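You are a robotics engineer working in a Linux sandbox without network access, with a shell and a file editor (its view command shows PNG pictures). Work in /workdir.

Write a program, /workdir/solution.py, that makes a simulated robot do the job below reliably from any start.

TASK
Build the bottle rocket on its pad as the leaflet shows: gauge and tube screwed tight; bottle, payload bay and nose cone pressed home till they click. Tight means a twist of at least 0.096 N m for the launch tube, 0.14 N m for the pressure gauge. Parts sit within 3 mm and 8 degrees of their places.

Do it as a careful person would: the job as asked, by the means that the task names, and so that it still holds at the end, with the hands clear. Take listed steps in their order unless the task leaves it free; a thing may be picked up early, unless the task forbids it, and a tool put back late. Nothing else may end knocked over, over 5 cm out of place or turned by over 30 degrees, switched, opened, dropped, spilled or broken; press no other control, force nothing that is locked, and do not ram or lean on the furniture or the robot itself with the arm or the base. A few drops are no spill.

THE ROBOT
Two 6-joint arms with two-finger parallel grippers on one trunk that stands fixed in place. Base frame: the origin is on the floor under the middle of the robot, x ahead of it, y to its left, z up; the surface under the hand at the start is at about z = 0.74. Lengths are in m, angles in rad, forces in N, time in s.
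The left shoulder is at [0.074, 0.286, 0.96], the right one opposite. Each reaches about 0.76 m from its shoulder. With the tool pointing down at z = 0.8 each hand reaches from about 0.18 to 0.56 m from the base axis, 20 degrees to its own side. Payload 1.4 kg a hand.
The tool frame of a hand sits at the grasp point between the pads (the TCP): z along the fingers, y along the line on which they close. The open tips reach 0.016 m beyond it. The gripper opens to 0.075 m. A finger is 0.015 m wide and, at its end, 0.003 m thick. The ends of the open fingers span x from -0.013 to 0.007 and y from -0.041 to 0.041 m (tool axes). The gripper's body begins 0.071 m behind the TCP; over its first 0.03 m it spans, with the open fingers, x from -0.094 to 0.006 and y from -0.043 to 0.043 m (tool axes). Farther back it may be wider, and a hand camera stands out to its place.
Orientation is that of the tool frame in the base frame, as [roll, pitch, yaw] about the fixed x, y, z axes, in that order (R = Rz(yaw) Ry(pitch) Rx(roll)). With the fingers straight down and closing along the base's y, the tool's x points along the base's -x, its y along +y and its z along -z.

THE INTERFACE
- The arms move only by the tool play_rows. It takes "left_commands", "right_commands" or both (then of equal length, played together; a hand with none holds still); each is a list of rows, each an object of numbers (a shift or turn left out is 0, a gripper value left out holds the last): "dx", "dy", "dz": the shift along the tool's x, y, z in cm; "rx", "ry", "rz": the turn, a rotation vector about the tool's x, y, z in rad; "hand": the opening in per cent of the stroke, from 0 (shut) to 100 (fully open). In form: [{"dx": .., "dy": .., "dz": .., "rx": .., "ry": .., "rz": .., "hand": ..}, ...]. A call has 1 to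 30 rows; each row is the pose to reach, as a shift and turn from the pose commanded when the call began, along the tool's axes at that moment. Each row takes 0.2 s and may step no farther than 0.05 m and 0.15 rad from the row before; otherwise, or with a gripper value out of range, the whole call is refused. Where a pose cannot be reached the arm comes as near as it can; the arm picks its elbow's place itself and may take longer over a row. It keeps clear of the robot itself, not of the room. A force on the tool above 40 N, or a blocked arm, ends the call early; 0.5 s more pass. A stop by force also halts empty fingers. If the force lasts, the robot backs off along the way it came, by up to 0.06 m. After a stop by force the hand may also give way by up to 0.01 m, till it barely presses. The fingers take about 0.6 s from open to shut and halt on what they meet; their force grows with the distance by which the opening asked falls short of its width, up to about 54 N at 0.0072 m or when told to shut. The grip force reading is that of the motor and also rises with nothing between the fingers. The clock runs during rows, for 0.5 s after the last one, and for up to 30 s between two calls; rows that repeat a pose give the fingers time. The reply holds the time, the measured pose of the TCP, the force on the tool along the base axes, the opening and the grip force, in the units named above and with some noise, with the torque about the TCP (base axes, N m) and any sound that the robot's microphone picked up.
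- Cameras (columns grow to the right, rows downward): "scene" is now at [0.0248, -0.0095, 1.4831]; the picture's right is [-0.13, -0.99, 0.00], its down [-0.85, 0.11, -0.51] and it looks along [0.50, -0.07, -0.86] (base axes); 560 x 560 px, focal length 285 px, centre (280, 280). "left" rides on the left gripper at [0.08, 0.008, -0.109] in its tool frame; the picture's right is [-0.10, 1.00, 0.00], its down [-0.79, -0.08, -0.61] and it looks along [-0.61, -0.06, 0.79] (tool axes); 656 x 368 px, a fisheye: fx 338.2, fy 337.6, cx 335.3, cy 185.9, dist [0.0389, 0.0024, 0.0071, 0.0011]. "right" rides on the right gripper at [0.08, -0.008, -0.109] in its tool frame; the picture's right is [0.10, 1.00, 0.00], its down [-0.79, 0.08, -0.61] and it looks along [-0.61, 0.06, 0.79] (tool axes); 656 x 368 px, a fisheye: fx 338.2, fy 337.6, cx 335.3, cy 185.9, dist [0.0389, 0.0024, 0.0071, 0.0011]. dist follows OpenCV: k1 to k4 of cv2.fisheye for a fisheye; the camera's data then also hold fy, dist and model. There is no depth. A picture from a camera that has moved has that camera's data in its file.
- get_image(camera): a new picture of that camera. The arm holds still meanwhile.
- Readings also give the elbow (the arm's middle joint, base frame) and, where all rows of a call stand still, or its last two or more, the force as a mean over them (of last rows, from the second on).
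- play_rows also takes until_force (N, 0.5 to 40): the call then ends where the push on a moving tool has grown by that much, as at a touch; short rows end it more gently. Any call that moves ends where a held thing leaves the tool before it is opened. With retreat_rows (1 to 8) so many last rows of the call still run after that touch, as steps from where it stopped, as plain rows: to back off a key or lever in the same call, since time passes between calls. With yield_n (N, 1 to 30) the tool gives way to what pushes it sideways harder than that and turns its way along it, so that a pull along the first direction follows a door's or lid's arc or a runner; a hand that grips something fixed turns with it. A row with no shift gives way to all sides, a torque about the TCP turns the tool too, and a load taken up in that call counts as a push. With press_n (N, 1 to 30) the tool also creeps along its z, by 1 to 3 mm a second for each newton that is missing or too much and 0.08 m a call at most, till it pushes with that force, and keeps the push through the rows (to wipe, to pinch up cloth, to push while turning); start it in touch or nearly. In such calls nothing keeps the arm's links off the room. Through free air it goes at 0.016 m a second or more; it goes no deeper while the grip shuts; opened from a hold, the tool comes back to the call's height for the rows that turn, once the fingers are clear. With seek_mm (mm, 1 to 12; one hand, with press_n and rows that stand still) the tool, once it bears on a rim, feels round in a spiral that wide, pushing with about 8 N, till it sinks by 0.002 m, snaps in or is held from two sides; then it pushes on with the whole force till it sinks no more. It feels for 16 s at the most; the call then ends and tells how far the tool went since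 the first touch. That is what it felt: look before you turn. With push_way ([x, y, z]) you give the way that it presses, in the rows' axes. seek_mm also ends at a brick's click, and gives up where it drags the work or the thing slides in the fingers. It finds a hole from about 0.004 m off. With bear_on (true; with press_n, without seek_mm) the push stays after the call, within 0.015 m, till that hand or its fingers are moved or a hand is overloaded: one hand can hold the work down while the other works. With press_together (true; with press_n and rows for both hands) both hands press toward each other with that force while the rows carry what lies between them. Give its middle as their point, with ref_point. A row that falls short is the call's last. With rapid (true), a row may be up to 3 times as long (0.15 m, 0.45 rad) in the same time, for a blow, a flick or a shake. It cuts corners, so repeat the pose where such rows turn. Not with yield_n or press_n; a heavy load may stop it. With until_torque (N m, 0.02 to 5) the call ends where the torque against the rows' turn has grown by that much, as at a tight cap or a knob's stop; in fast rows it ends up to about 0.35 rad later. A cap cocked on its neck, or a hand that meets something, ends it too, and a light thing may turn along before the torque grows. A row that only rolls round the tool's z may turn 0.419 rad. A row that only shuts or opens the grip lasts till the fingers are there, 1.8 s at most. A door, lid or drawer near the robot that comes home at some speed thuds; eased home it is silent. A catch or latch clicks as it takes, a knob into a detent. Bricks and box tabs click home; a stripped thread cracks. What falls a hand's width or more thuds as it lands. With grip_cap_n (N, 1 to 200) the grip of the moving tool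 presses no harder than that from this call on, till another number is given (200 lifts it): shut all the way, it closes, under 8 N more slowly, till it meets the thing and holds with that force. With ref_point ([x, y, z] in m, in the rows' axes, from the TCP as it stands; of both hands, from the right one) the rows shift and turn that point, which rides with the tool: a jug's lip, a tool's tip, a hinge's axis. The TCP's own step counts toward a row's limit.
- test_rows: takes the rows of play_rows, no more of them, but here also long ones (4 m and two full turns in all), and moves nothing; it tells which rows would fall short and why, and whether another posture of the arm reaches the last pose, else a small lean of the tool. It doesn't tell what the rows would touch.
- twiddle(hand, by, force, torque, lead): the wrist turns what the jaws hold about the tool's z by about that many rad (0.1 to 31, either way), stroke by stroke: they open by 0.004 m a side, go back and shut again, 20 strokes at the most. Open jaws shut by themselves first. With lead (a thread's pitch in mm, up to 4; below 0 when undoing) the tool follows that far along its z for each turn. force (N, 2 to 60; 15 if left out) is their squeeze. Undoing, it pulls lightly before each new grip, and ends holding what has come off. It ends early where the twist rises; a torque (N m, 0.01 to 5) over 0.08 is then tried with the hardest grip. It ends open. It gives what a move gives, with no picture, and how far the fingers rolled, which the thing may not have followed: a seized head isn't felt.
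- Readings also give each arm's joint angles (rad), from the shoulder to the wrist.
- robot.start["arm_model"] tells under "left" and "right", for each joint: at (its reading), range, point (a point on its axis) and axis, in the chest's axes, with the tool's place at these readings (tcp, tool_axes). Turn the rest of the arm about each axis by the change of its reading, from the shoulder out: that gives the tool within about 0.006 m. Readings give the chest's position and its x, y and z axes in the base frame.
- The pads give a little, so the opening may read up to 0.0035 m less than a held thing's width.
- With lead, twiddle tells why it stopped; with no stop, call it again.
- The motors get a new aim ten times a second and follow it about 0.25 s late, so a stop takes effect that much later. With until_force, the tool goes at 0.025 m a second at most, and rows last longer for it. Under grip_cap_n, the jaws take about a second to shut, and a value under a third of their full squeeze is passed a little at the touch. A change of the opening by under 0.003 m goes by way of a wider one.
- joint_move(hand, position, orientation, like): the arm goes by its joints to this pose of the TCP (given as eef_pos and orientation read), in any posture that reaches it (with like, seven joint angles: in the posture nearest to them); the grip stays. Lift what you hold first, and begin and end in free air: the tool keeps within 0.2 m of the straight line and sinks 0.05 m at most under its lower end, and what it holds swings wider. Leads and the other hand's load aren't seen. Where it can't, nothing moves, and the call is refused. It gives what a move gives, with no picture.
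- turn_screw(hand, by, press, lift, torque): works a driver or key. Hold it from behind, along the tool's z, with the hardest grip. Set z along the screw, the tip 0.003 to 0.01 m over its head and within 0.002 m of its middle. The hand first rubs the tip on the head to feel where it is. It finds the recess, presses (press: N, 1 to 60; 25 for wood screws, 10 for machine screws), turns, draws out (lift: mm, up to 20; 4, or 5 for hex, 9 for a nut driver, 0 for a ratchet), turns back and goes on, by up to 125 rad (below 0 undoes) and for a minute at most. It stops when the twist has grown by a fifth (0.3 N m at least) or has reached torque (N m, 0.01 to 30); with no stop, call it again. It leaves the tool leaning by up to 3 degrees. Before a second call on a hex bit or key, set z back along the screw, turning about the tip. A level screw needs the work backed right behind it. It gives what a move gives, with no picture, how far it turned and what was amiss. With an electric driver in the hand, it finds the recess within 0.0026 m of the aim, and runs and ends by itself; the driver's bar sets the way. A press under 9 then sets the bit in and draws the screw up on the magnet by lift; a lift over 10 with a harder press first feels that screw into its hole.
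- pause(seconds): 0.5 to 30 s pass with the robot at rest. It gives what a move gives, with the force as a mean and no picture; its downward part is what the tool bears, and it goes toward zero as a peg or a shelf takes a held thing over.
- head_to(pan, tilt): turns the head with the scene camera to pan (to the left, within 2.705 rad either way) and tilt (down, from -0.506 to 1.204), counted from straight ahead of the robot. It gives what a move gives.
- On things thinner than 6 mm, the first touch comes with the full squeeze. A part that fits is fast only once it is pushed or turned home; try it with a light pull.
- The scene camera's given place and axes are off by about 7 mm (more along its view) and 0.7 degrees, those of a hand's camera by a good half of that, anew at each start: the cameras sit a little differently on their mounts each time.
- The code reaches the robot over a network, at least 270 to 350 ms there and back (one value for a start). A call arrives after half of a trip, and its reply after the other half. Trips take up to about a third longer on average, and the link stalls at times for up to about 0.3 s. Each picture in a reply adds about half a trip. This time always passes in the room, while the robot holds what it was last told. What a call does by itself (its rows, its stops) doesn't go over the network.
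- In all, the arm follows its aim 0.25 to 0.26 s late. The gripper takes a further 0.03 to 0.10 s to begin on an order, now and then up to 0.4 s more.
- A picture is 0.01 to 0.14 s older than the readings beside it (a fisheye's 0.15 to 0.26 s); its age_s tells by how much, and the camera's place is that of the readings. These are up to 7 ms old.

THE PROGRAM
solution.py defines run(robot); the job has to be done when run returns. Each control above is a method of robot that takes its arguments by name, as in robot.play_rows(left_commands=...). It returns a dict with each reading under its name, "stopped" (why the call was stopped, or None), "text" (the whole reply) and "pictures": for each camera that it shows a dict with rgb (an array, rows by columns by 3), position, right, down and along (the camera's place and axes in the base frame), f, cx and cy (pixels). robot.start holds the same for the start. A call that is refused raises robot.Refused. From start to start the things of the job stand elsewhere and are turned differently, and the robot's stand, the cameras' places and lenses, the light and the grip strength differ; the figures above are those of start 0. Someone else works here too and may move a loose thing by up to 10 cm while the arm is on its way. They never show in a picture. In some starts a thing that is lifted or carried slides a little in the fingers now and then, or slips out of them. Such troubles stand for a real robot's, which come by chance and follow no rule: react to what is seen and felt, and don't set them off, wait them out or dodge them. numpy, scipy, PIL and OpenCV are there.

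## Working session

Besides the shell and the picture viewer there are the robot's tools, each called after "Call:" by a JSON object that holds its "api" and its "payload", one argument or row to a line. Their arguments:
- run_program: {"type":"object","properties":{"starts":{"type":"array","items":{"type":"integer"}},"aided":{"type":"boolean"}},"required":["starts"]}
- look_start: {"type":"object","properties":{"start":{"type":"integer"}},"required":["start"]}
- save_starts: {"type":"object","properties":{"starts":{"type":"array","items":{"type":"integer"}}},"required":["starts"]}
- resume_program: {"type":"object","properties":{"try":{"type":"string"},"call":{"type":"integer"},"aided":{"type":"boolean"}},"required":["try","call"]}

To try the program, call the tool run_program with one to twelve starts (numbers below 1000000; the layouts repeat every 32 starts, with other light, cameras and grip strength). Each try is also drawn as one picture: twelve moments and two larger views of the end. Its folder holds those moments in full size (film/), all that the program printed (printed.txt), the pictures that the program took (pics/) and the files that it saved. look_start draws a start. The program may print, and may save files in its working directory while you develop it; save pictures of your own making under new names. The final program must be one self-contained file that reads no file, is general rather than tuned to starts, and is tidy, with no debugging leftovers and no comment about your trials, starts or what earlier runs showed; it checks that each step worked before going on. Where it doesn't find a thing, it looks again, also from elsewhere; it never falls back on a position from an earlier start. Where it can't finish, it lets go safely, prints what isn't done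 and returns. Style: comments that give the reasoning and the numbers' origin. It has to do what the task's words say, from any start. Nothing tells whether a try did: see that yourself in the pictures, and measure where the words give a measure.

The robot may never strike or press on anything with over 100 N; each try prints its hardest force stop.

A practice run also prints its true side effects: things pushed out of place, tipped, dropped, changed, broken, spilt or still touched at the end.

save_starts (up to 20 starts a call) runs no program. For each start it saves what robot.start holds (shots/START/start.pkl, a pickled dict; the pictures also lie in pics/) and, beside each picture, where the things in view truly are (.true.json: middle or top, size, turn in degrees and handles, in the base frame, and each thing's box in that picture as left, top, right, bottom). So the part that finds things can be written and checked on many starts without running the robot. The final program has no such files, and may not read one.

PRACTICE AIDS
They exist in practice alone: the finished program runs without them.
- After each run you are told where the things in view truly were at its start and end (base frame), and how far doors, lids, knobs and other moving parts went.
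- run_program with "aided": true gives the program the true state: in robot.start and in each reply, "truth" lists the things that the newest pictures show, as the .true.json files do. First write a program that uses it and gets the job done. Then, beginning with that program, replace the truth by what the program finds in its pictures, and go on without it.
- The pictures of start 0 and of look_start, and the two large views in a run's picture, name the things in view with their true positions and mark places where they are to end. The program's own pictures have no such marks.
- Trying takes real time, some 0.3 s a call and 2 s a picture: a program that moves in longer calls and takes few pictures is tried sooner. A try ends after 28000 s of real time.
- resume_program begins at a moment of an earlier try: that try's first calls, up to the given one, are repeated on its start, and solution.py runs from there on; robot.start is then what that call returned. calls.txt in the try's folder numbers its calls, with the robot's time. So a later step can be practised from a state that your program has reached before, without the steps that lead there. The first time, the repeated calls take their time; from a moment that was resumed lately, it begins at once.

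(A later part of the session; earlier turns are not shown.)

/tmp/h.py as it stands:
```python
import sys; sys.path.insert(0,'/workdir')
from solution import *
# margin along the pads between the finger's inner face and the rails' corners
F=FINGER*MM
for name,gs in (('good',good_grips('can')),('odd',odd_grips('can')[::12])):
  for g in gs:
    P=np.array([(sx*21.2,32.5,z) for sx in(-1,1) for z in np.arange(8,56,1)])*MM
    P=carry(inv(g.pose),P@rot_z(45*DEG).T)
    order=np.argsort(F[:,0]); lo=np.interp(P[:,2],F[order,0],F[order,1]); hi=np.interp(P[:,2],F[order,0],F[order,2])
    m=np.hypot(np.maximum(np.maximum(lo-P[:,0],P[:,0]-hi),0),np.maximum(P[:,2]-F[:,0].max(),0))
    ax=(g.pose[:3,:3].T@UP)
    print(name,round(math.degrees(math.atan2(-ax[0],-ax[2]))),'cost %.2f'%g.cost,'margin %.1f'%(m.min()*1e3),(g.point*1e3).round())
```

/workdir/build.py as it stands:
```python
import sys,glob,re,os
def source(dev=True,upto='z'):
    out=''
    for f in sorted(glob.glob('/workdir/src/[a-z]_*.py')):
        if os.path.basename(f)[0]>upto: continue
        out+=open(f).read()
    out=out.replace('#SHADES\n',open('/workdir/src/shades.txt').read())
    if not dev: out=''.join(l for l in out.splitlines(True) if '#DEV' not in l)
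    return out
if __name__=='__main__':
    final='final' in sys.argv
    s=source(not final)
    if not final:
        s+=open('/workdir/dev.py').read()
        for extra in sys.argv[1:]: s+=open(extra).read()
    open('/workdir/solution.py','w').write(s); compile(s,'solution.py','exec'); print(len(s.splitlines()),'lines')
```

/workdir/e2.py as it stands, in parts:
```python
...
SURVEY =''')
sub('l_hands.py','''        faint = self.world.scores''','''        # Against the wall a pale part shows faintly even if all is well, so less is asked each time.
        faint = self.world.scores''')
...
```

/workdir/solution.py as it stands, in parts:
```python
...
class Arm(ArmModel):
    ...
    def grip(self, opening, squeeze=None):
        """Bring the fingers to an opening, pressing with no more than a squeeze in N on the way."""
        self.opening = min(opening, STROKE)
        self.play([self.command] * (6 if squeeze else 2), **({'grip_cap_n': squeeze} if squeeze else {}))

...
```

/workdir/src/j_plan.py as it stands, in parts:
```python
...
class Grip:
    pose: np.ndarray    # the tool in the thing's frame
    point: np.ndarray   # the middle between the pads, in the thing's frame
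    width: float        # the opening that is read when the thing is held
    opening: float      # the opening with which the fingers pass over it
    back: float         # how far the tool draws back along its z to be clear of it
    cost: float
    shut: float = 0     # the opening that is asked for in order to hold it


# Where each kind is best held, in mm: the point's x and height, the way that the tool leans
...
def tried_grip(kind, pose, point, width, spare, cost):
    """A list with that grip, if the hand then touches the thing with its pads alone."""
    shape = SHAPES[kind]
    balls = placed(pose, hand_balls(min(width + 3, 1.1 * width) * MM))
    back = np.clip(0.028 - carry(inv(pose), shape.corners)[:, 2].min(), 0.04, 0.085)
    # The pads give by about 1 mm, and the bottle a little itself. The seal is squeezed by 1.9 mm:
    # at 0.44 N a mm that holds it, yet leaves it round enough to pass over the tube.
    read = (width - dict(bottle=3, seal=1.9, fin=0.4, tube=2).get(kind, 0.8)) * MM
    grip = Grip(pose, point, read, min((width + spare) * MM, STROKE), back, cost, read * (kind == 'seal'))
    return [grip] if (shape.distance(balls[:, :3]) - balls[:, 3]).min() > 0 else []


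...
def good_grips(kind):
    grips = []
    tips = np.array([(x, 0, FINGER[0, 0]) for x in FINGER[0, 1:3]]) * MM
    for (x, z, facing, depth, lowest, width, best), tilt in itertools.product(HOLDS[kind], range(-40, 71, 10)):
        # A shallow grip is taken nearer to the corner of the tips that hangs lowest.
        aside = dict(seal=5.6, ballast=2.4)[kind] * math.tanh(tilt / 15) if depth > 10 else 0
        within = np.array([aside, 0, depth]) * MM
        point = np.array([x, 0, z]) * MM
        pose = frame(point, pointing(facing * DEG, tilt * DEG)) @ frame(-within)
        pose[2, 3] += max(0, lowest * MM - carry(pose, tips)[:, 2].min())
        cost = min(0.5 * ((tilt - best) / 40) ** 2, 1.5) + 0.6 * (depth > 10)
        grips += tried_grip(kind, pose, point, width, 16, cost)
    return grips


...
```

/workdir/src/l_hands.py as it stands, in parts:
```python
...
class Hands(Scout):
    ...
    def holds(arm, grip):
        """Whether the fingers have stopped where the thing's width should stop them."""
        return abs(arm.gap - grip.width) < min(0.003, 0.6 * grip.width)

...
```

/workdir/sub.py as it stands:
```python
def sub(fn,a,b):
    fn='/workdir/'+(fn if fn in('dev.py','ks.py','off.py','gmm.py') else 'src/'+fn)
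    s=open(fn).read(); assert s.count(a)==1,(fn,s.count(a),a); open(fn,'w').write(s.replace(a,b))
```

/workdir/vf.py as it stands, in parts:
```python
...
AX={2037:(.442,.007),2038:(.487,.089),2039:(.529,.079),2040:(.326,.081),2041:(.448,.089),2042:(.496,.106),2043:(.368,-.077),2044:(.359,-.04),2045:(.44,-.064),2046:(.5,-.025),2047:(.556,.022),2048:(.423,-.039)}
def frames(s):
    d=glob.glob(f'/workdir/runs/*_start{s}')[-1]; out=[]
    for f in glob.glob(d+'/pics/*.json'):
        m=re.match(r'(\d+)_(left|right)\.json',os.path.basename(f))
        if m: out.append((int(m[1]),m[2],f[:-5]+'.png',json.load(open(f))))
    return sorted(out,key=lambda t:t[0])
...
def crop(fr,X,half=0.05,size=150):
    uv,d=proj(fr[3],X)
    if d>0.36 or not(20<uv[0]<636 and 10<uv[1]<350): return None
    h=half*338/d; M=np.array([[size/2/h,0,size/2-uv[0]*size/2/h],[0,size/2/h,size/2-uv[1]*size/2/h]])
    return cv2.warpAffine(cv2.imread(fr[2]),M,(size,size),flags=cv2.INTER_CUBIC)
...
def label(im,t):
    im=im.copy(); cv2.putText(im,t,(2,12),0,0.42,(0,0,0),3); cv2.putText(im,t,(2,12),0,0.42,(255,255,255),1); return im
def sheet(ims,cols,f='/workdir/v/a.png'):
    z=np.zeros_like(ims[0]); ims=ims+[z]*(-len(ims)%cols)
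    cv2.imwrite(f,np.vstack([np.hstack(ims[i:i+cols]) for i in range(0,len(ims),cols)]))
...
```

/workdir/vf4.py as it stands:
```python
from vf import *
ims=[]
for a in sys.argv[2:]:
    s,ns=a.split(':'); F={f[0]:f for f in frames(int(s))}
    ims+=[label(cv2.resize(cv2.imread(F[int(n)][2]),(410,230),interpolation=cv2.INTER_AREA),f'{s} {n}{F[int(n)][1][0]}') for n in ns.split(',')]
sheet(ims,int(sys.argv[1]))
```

```bash
cd /workdir; sed -i 's/lo=np.interp(P\[:,2\],F\[order,0\],F\[order,1\]); hi=np.interp(P\[:,2\],F\[order,0\],F\[order,2\])/lo=np.interp(P[:,2],F[order,0],F[order,2]); hi=np.interp(P[:,2],F[order,0],F[order,1])/; s/ax=(g.pose\[:3,:3\].T@UP)/ax=(g.pose[:3,:3].T@UP); tip=carry(g.pose,np.array([(x,0,F[0,0]) for x in F[0,1:3]]))[:,2]*1e3/; s/(g.point\*1e3).round())/(g.point*1e3).round(),tip.round())/' /tmp/h.py; python3 /tmp/h.py | head -32; grep -h "=== can" -A1 runs/06[0-3]*/log.txt runs/05*/log.txt runs/04*/log.txt runs/038*/log.txt | grep leg | awk '{print $6}' | sort -n | uniq -c; grep -n "def swing" -A28 src/j_plan.py; python3 vf4.py 3 2045:442,443,446,452,458,460 
```

```text
good -40 cost 1.12 margin 0.0 [ 0.  0. 52.] [48. 40.]
good -30 cost 0.78 margin 0.0 [ 0.  0. 52.] [46. 40.]
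good -20 cost 0.50 margin 0.0 [ 0.  0. 52.] [44. 40.]
good -10 cost 0.28 margin 0.0 [ 0.  0. 52.] [42. 40.]
good 0 cost 0.12 margin 3.8 [ 0.  0. 52.] [41. 41.]
good 10 cost 0.03 margin 7.1 [ 0.  0. 52.] [40. 42.]
good 20 cost 0.00 margin 9.7 [ 0.  0. 52.] [39. 44.]
good 30 cost 0.03 margin 10.3 [ 0.  0. 52.] [39. 45.]
good 40 cost 0.12 margin 7.8 [ 0.  0. 52.] [39. 47.]
good 50 cost 0.28 margin 4.8 [ 0.  0. 52.] [40. 49.]
good 60 cost 0.50 margin 1.5 [ 0.  0. 52.] [41. 51.]
good 70 cost 0.78 margin 0.0 [ 0.  0. 52.] [42. 54.]
odd 165 cost 2.06 margin 0.0 [0. 0. 9.] [18. 21.]
odd 135 cost 2.86 margin 0.0 [0. 0. 9.] [ 6. 15.]
odd 105 cost 3.26 margin 0.0 [0. 0. 9.] [-0. 12.]
odd 60 cost 2.36 margin 0.0 [0. 0. 9.] [ 0. 11.]
odd 30 cost 3.26 margin 0.0 [0. 0. 9.] [ 6. 12.]
odd -15 cost 2.06 margin 0.0 [0. 0. 9.] [ 0. -3.]
odd -45 cost 2.86 margin 0.0 [0. 0. 9.] [12.  3.]
odd -55 cost 2.86 margin 0.0 [0. 0. 9.] [13.  3.]
odd -75 cost 2.86 margin 0.0 [0. 0. 9.] [15.  3.]
odd -105 cost 3.26 margin 0.0 [0. 0. 9.] [19.  7.]
odd -150 cost 2.36 margin 11.3 [0. 0. 9.] [17. 11.]
odd -180 cost 3.26 margin 9.0 [0. 0. 9.] [11. 11.]
odd 135 cost 1.51 margin 0.0 [ 0.  0. 31.] [34. 43.]
odd 105 cost 2.31 margin 0.0 [ 0.  0. 31.] [25. 37.]
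odd 75 cost 2.71 margin 0.0 [ 0.  0. 31.] [21. 33.]
odd 30 cost 1.81 margin 0.0 [ 0.  0. 31.] [23. 29.]
odd 0 cost 2.71 margin 0.0 [ 0.  0. 31.] [29. 29.]
odd -45 cost 1.51 margin 0.0 [ 0.  0. 31.] [28. 19.]
odd -55 cost 1.81 margin 0.0 [ 0.  0. 31.] [33. 23.]
odd -75 cost 2.31 margin 0.0 [ 0.  0. 31.] [37. 25.]
      3 0
      1 10
     13 20
     11 30
     17 40
348:    def swing(self, angle):
349-        """How best to take hold of the thing to turn it about its axis: the arm, the grip, the turn
350-        of the thing at which to begin, and how much of angle is done in one stroke."""
351-        thing, step = self.thing, math.copysign(SPIN_STEP, angle)
352-        around = np.arange(0, TURN, SPIN_STEP)
353-        costs = self.costs(spun(thing.pose(), around), 0)
354-        starts = np.rint(likenesses(thing.kind) / SPIN_STEP).astype(int)
355-        count = min(math.ceil(angle / step), 18)
356-        ahead = costs[:, (starts + np.arange(count + 1)[:, None] * int(np.sign(angle))) % len(around)]
357-        # What rides on the thing turns with the hand, so it need only be missed at the start.
358-        riders = self.world.group(thing)[1:]
359-        for (i, start), (j, grip) in itertools.product(enumerate(starts), enumerate(self.grips * bool(riders))):
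360-            balls = placed(spun(thing.pose(), around[start]) @ grip.pose, hand_balls(grip.opening))
361-            room = min((r.shape.distance(carry(inv(r.pose()), balls[:, :3])) - balls[:, 3]).min() for r in riders)
362-            ahead[:, :, i, j] += np.inf if room < 0.001 else (max(0.008 - room, 0) / 0.005) ** 2
363-        done = np.minimum(np.arange(1, count + 1) * SPIN_STEP, abs(angle))
364-        worst = np.maximum.accumulate(ahead, 1)[:, 1:]
365-        total = worst + [grip.cost for grip in self.grips] + (1.5 * min(abs(angle), 3) / done)[:, None, None]
366-        a, n, i, j = np.unravel_index(total.argmin(), total.shape)
367-        if total[a, n, i, j] == np.inf:
368-            raise Trouble(f'no way to turn the {thing.kind}')
369-        return self.world.arms[a], self.grips[j], around[starts[i]], math.copysign(done[n], angle)
370-
371-
372-@dataclass
373-class Leg:
374-    cost: float             # of the whole route
375-    arm: Arm = None
376-    grip: Grip = None
```

```bash
cd /workdir; cat > vf5.py <<'E'
from vf import *
def tool(f):
    c=f[3]; sg=1 if f[1]=='left' else -1
    R=np.array([c['right'],c['down'],c['along']]).T; Rm=np.array([[-.1*sg,1,0],[-.79,-.08*sg,-.61],[-.61,-.06*sg,.79]]).T
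    T=R@Rm.T; return np.array(c['position'])-T@[.08,.008*sg,-.109],-np.degrees(np.arctan2(T[2,0],-T[2,2]))
if __name__=='__main__':
  s=int(sys.argv[1])
  for f in frames(s):
    p,t=tool(f)
    if np.hypot(*(p[:2]-AX[s]))<0.025 and 0.835<p[2]<0.87 and f[0]>400: print(f[0],f[1][0],round(t),p.round(3),end='; ')
E
python3 vf5.py 2045; for s in 2044 2046 2047 2037 2038 2045 2040 2041; do echo; echo $s $(ls runs/064_start$s/pics | grep scene.png | tr '\n' ' '); done
```

```text
403 l 34 [ 0.423 -0.063  0.845]; 657 r 21 [ 0.445 -0.061  0.858]; 670 r 21 [ 0.444 -0.061  0.858]; 736 r 20 [ 0.444 -0.061  0.857]; 
2044 000_scene.png 005_scene.png

2046 000_scene.png 005_scene.png

2047 000_scene.png 005_scene.png

2037 000_scene.png 005_scene.png

2038 000_scene.png 005_scene.png 296_scene.png 454_scene.png 474_scene.png 499_scene.png 533_scene.png

2045 000_scene.png 005_scene.png

2040 000_scene.png 005_scene.png

2041 000_scene.png 005_scene.png
```

```bash
cd /workdir; python3 - <<'E'
from vf5 import *
for f in frames(2045):
    if 630<f[0]<760:
        p,t=tool(f); print(f[0],f[1][0],round(t),p.round(2),end='; ')
E
python3 vf4.py 3 2045:653,657,666,670,678,736 2>&1 | tail -1
```

```text
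649 l 46 [0.35 0.03 0.93]; 650 r 19 [ 0.48 -0.06  0.9 ]; 653 r 20 [ 0.43 -0.07  0.9 ]; 657 r 21 [ 0.44 -0.06  0.86]; 666 r 20 [ 0.43 -0.07  0.9 ]; 670 r 21 [ 0.44 -0.06  0.86]; 681 r 20 [ 0.42 -0.05  0.89]; 683 r 21 [ 0.55 -0.27  0.85]; 688 r 21 [ 0.56 -0.29  0.79]; 693 r 21 [ 0.56 -0.29  0.82]; 695 r 19 [ 0.43 -0.01  0.93]; 699 r 19 [ 0.43 -0.    0.92]; 700 l 47 [0.28 0.07 0.95]; 703 r 18 [ 0.44 -0.    0.91]; 704 l 47 [0.28 0.07 0.95]; 725 l 47 [0.28 0.07 0.95]; 726 r 18 [ 0.44 -0.02  0.9 ]; 727 l 47 [0.28 0.07 0.95]; 728 r 18 [ 0.44 -0.02  0.9 ]; 731 r 21 [ 0.43 -0.07  0.9 ]; 736 r 20 [ 0.44 -0.06  0.86]; 744 r 19 [ 0.43 -0.07  0.89]; 745 r 19 [ 0.43 -0.07  0.89]; 748 l 54 [0.65 0.14 0.91]; 757 l 53 [0.69 0.12 0.86]; KeyError: 678
```

```bash
cd /workdir; python3 vf4.py 3 2045:653,657,666,670,681,736
```

```text
(no output)
```

View /workdir/v/a.png

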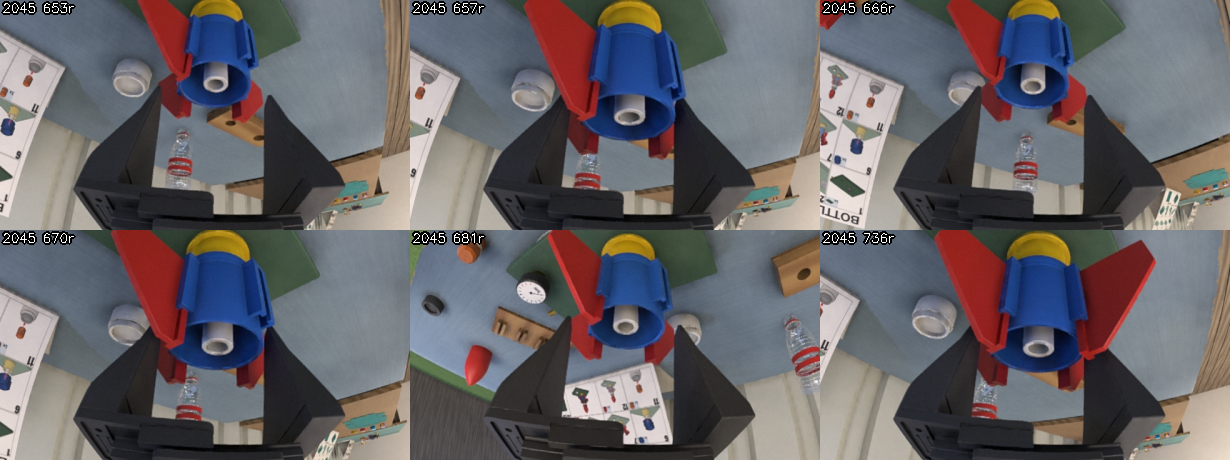

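```bash
cd /workdir; cat > vf6.py <<'E'
from vf5 import *
ims=[]
for a in sys.argv[2:]:
    s,lo,hi=map(int,a.split(':'))
    for f in frames(s):
        if lo<=f[0]<=hi:
            p,t=tool(f); near=np.hypot(*(p[:2]-AX[s]))<0.05
            c=crop(f,p if near else (*AX[s],0.85),0.06,130)
            if c is None: c=crop(f,p,0.06,130)
            if c is not None: ims.append(label(c,f'{s} {f[0]}{f[1][0]}'))
print(len(ims)); sheet(ims,int(sys.argv[1]))
E
python3 vf6.py 10 2044:315:356 2046:315:358 2037:285:336 2038:270:372 2047:370:440
```

```text
83
```

View /workdir/v/a.png

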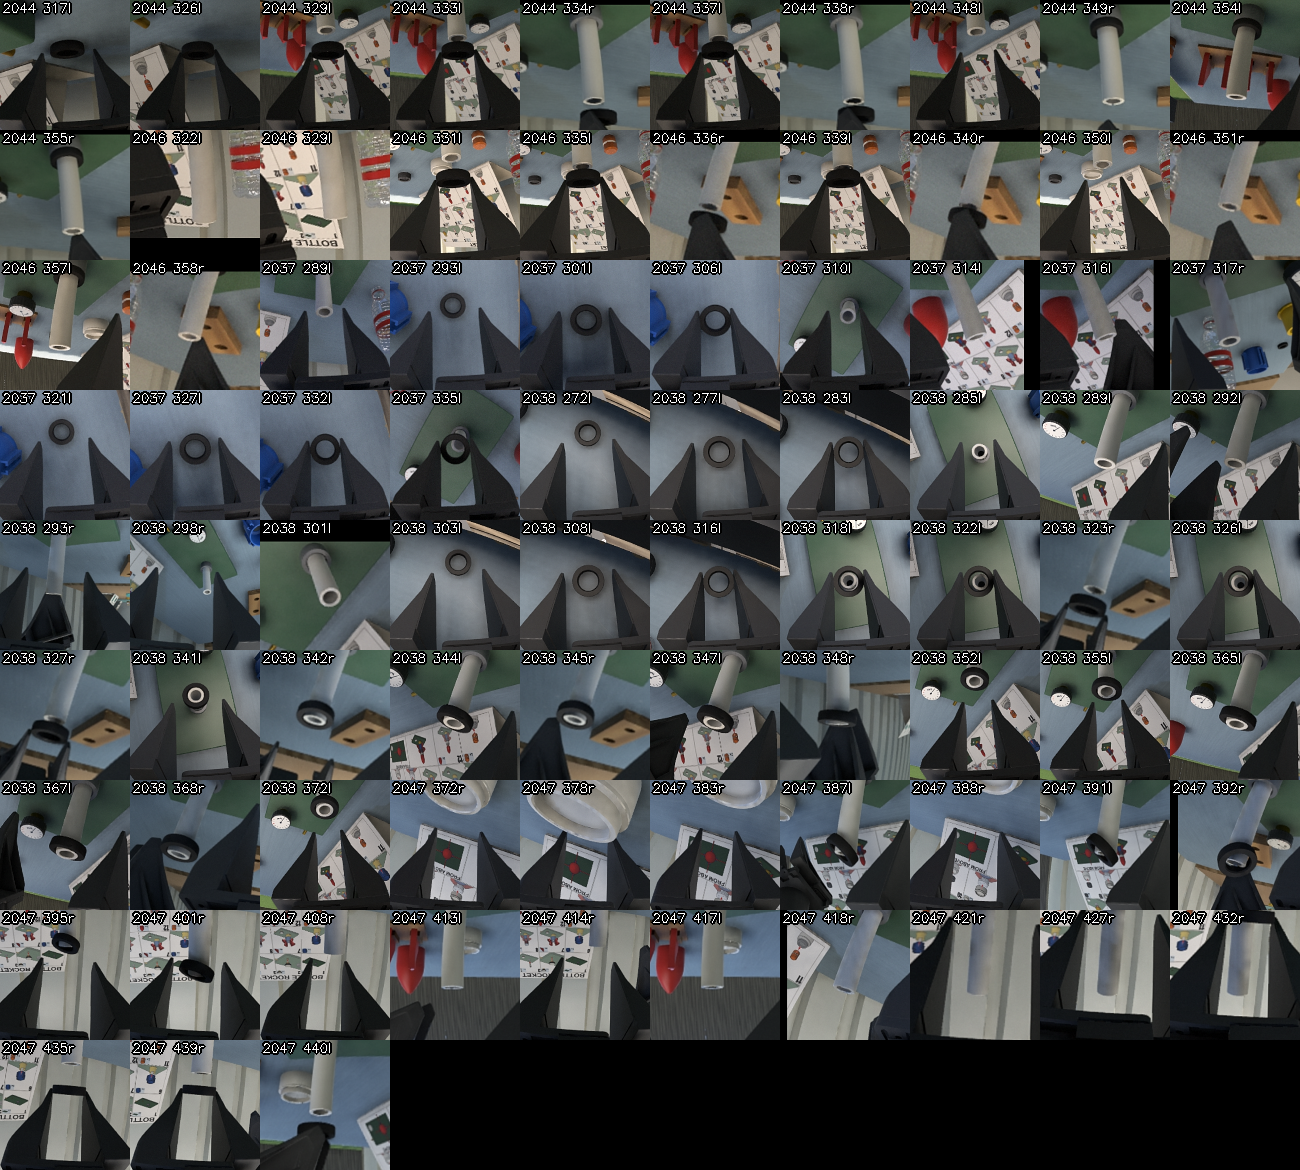

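```bash
cd /workdir; cp -r src old/src_064; cat > /tmp/p.py <<'E'
from sub import sub
sub('j_plan.py', """    shut: float = 0     # the opening that is asked for in order to hold it
""", """    shut: float = 0     # the opening that is asked for in order to hold it
    leeway: float = 0.003   # how far from width the opening may be while it is held
""")
sub('j_plan.py', """    return [grip] if (shape.distance""", """    if kind == 'can':       # the pads may stop on the corners of its rails, which are 65 mm apart
        grip.leeway = 0.005
    return [grip] if (shape.distance""")
sub('j_plan.py', """        grips += tried_grip(kind, pose, point, width, 16, cost)
""", """        cost += kind == 'can' and not 0 <= tilt <= 60       # the fingers would then meet its rails
        grips += tried_grip(kind, pose, point, width, 16, cost)
""")
sub('l_hands.py', "min(0.003, 0.6 * grip.width)", "min(grip.leeway, 0.6 * grip.width)")
E
python3 /tmp/p.py; python3 build.py final; python3 /tmp/undef.py; python3 /tmp/h.py | head -12; grep -n "^LEG_COST" solution.py; diff old/final_064.py solution.py; awk 'length>120' solution.py; cat ks.py | head -50
```

```text
2975 lines
undefined set()
unused {'_'}
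attr unused set()
attr undefined set()
good -40 cost 2.12 margin 0.0 [ 0.  0. 52.] [48. 40.]
good -30 cost 1.78 margin 0.0 [ 0.  0. 52.] [46. 40.]
good -20 cost 1.50 margin 0.0 [ 0.  0. 52.] [44. 40.]
good -10 cost 1.28 margin 0.0 [ 0.  0. 52.] [42. 40.]
good 0 cost 0.12 margin 3.8 [ 0.  0. 52.] [41. 41.]
good 10 cost 0.03 margin 7.1 [ 0.  0. 52.] [40. 42.]
good 20 cost 0.00 margin 9.7 [ 0.  0. 52.] [39. 44.]
good 30 cost 0.03 margin 10.3 [ 0.  0. 52.] [39. 45.]
good 40 cost 0.12 margin 7.8 [ 0.  0. 52.] [39. 47.]
good 50 cost 0.28 margin 4.8 [ 0.  0. 52.] [40. 49.]
good 60 cost 0.50 margin 1.5 [ 0.  0. 52.] [41. 51.]
good 70 cost 1.78 margin 0.0 [ 0.  0. 52.] [42. 54.]
2128:LEG_COST, HANDOVER_COST = 2.5, 1.5      # a cost of 1 is a joint or a gap that is somewhat tight
1754a1755
>     leeway: float = 0.003   # how far from width the opening may be while it is held
1803a1805,1806
>     if kind == 'can':       # the pads may stop on the corners of its rails, which are 65 mm apart
>         grip.leeway = 0.005
1818a1822
>         cost += kind == 'can' and not 0 <= tilt <= 60       # the fingers would then meet its rails
2334c2338
<         return abs(arm.gap - grip.width) < min(0.003, 0.6 * grip.width)
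---
>         return abs(arm.gap - grip.width) < min(grip.leeway, 0.6 * grip.width)
# kinematic dry run of the job's logic on surveyed worlds
exec(open('/workdir/off.py').read())
LOG=[]
def note(*a): LOG.append(' '.join(map(str,a)))
def mark(j): pass
def done(*a): return False
def one(i):
    LOG.clear(); j=Job(FakeRobot()); w=j.world; restore(w,pickle.load(open(f'/workdir/worlds/{i}.pkl','rb'))); st=dict(calls=0,rows=0,looks=0,turn={})
    for a in w.arms: a.correct(0); a.command=a.reading
    def play(a,commands,**o):
        a.parked=False; st['calls']+=1; st['rows']+=len(commands); T=commands[-1]; a.command=T
        a.read({f'{a.name}_eef_pos':T[:3,3]-SAG*UP,f'{a.name}_orientation':Rotation.from_matrix(T[:3,:3]).as_euler('xyz'),f'{a.name}_finger_gap':a.opening or st['width'],f'{a.name}_wrist_force':np.zeros(3),f'{a.name}_moment':np.zeros(3)})
        a.heard='snap'; return True
    Arm.play=play
    def shut(t,a,g,s): st['width']=g.width; Hands.shut(j,t,a,g,s)
    def look(*a,**k): st['looks']+=1
    def stroke(seat,angle):
        t=seat.thing
        if st['turn'].get(t,0)>dict(gauge=19,tube=13)[t.kind]: return 0,True
        went,_=Job.stroke(j,seat,angle); st['turn'][t]=st['turn'].get(t,0)-went; st[t.kind]=st.get(t.kind,0)+1; return went,False
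    def confirm(seat,*a,**k): t,l=seat.thing,seat.local; t.local=spun(l,heading((inv(l)@t.local)[:3,0])); t.built=True
    def seek(t):
        if not t.found: t.found=True; t.local=shifted(t.local,-.06*level(heading(t.place()-shoulder(1))))
    j.seek=seek; j.click_home=lambda s:True; Arm.press=lambda *a:None; j.shut=shut; j.look=look; j.survey=lambda:None; j.stroke=stroke; j.confirm=confirm; w.poll=lambda *a:(0,); w.anchor=lambda *a:0; t0=time.time(); end='ok'
    try: j.work()
    except Exception as e:
        import traceback; end=repr(e) if isinstance(e,Trouble) else traceback.format_exc()[-330:]
    L=[l for l in LOG if l.startswith(('TROUBLE','turn can','===','leg','helper') if V else ('TROUBLE','turn can')) or l.startswith('leg') and 'goal' not in l]
    L=[l for k,l in enumerate(L) if l not in L[max(k-1,0):k] or l.startswith('turn')]
    st.pop('turn'); st.pop('width',0)
    return f'{i} {end} {st} {time.time()-t0:.0f}s | '+'; '.join(L).replace('turn can','tc')
V='-v' in sys.argv
if __name__=='__main__':
    from multiprocessing import Pool
    ids=[int(a) for a in sys.argv[1:] if a!='-v'] or sorted(int(f[:-4]) for f in os.listdir('worlds'))
    with Pool(int(os.environ.get('NP',2))) as P:
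        for s in P.imap(one,ids): print(s[:2200],flush=True)
```

```bash
cd /workdir; export OMP_NUM_THREADS=1 OPENBLAS_NUM_THREADS=1; nproc; NP=2 timeout 150 python3 ks.py 22 31 26 1 | cut -c1-330; grep -c "DEV" solution.py; python3 build.py final; cp solution.py old/final_065.py
```

```text
1
22 ok {'calls': 527, 'rows': 2707, 'looks': 206, 'gauge': 7, 'tube': 5} 21s | leg 8.8 right tilt 15 [27.  1. 74.]; leg 5.2 right tilt 15 [27.  1. 74.]; tc -50 False; tc 150 False; tc 30 False
31 ok {'calls': 534, 'rows': 2498, 'looks': 206, 'gauge': 10, 'tube': 7} 15s | tc 130 False; tc 60 False; tc 90 False
26 ok {'calls': 514, 'rows': 2554, 'looks': 202, 'gauge': 7, 'tube': 6} 13s | tc -30 False; tc -90 False; tc -90 False
1 ok {'calls': 504, 'rows': 2629, 'looks': 200, 'gauge': 7, 'tube': 5} 26s | tc 90 False
0
2975 lines
```

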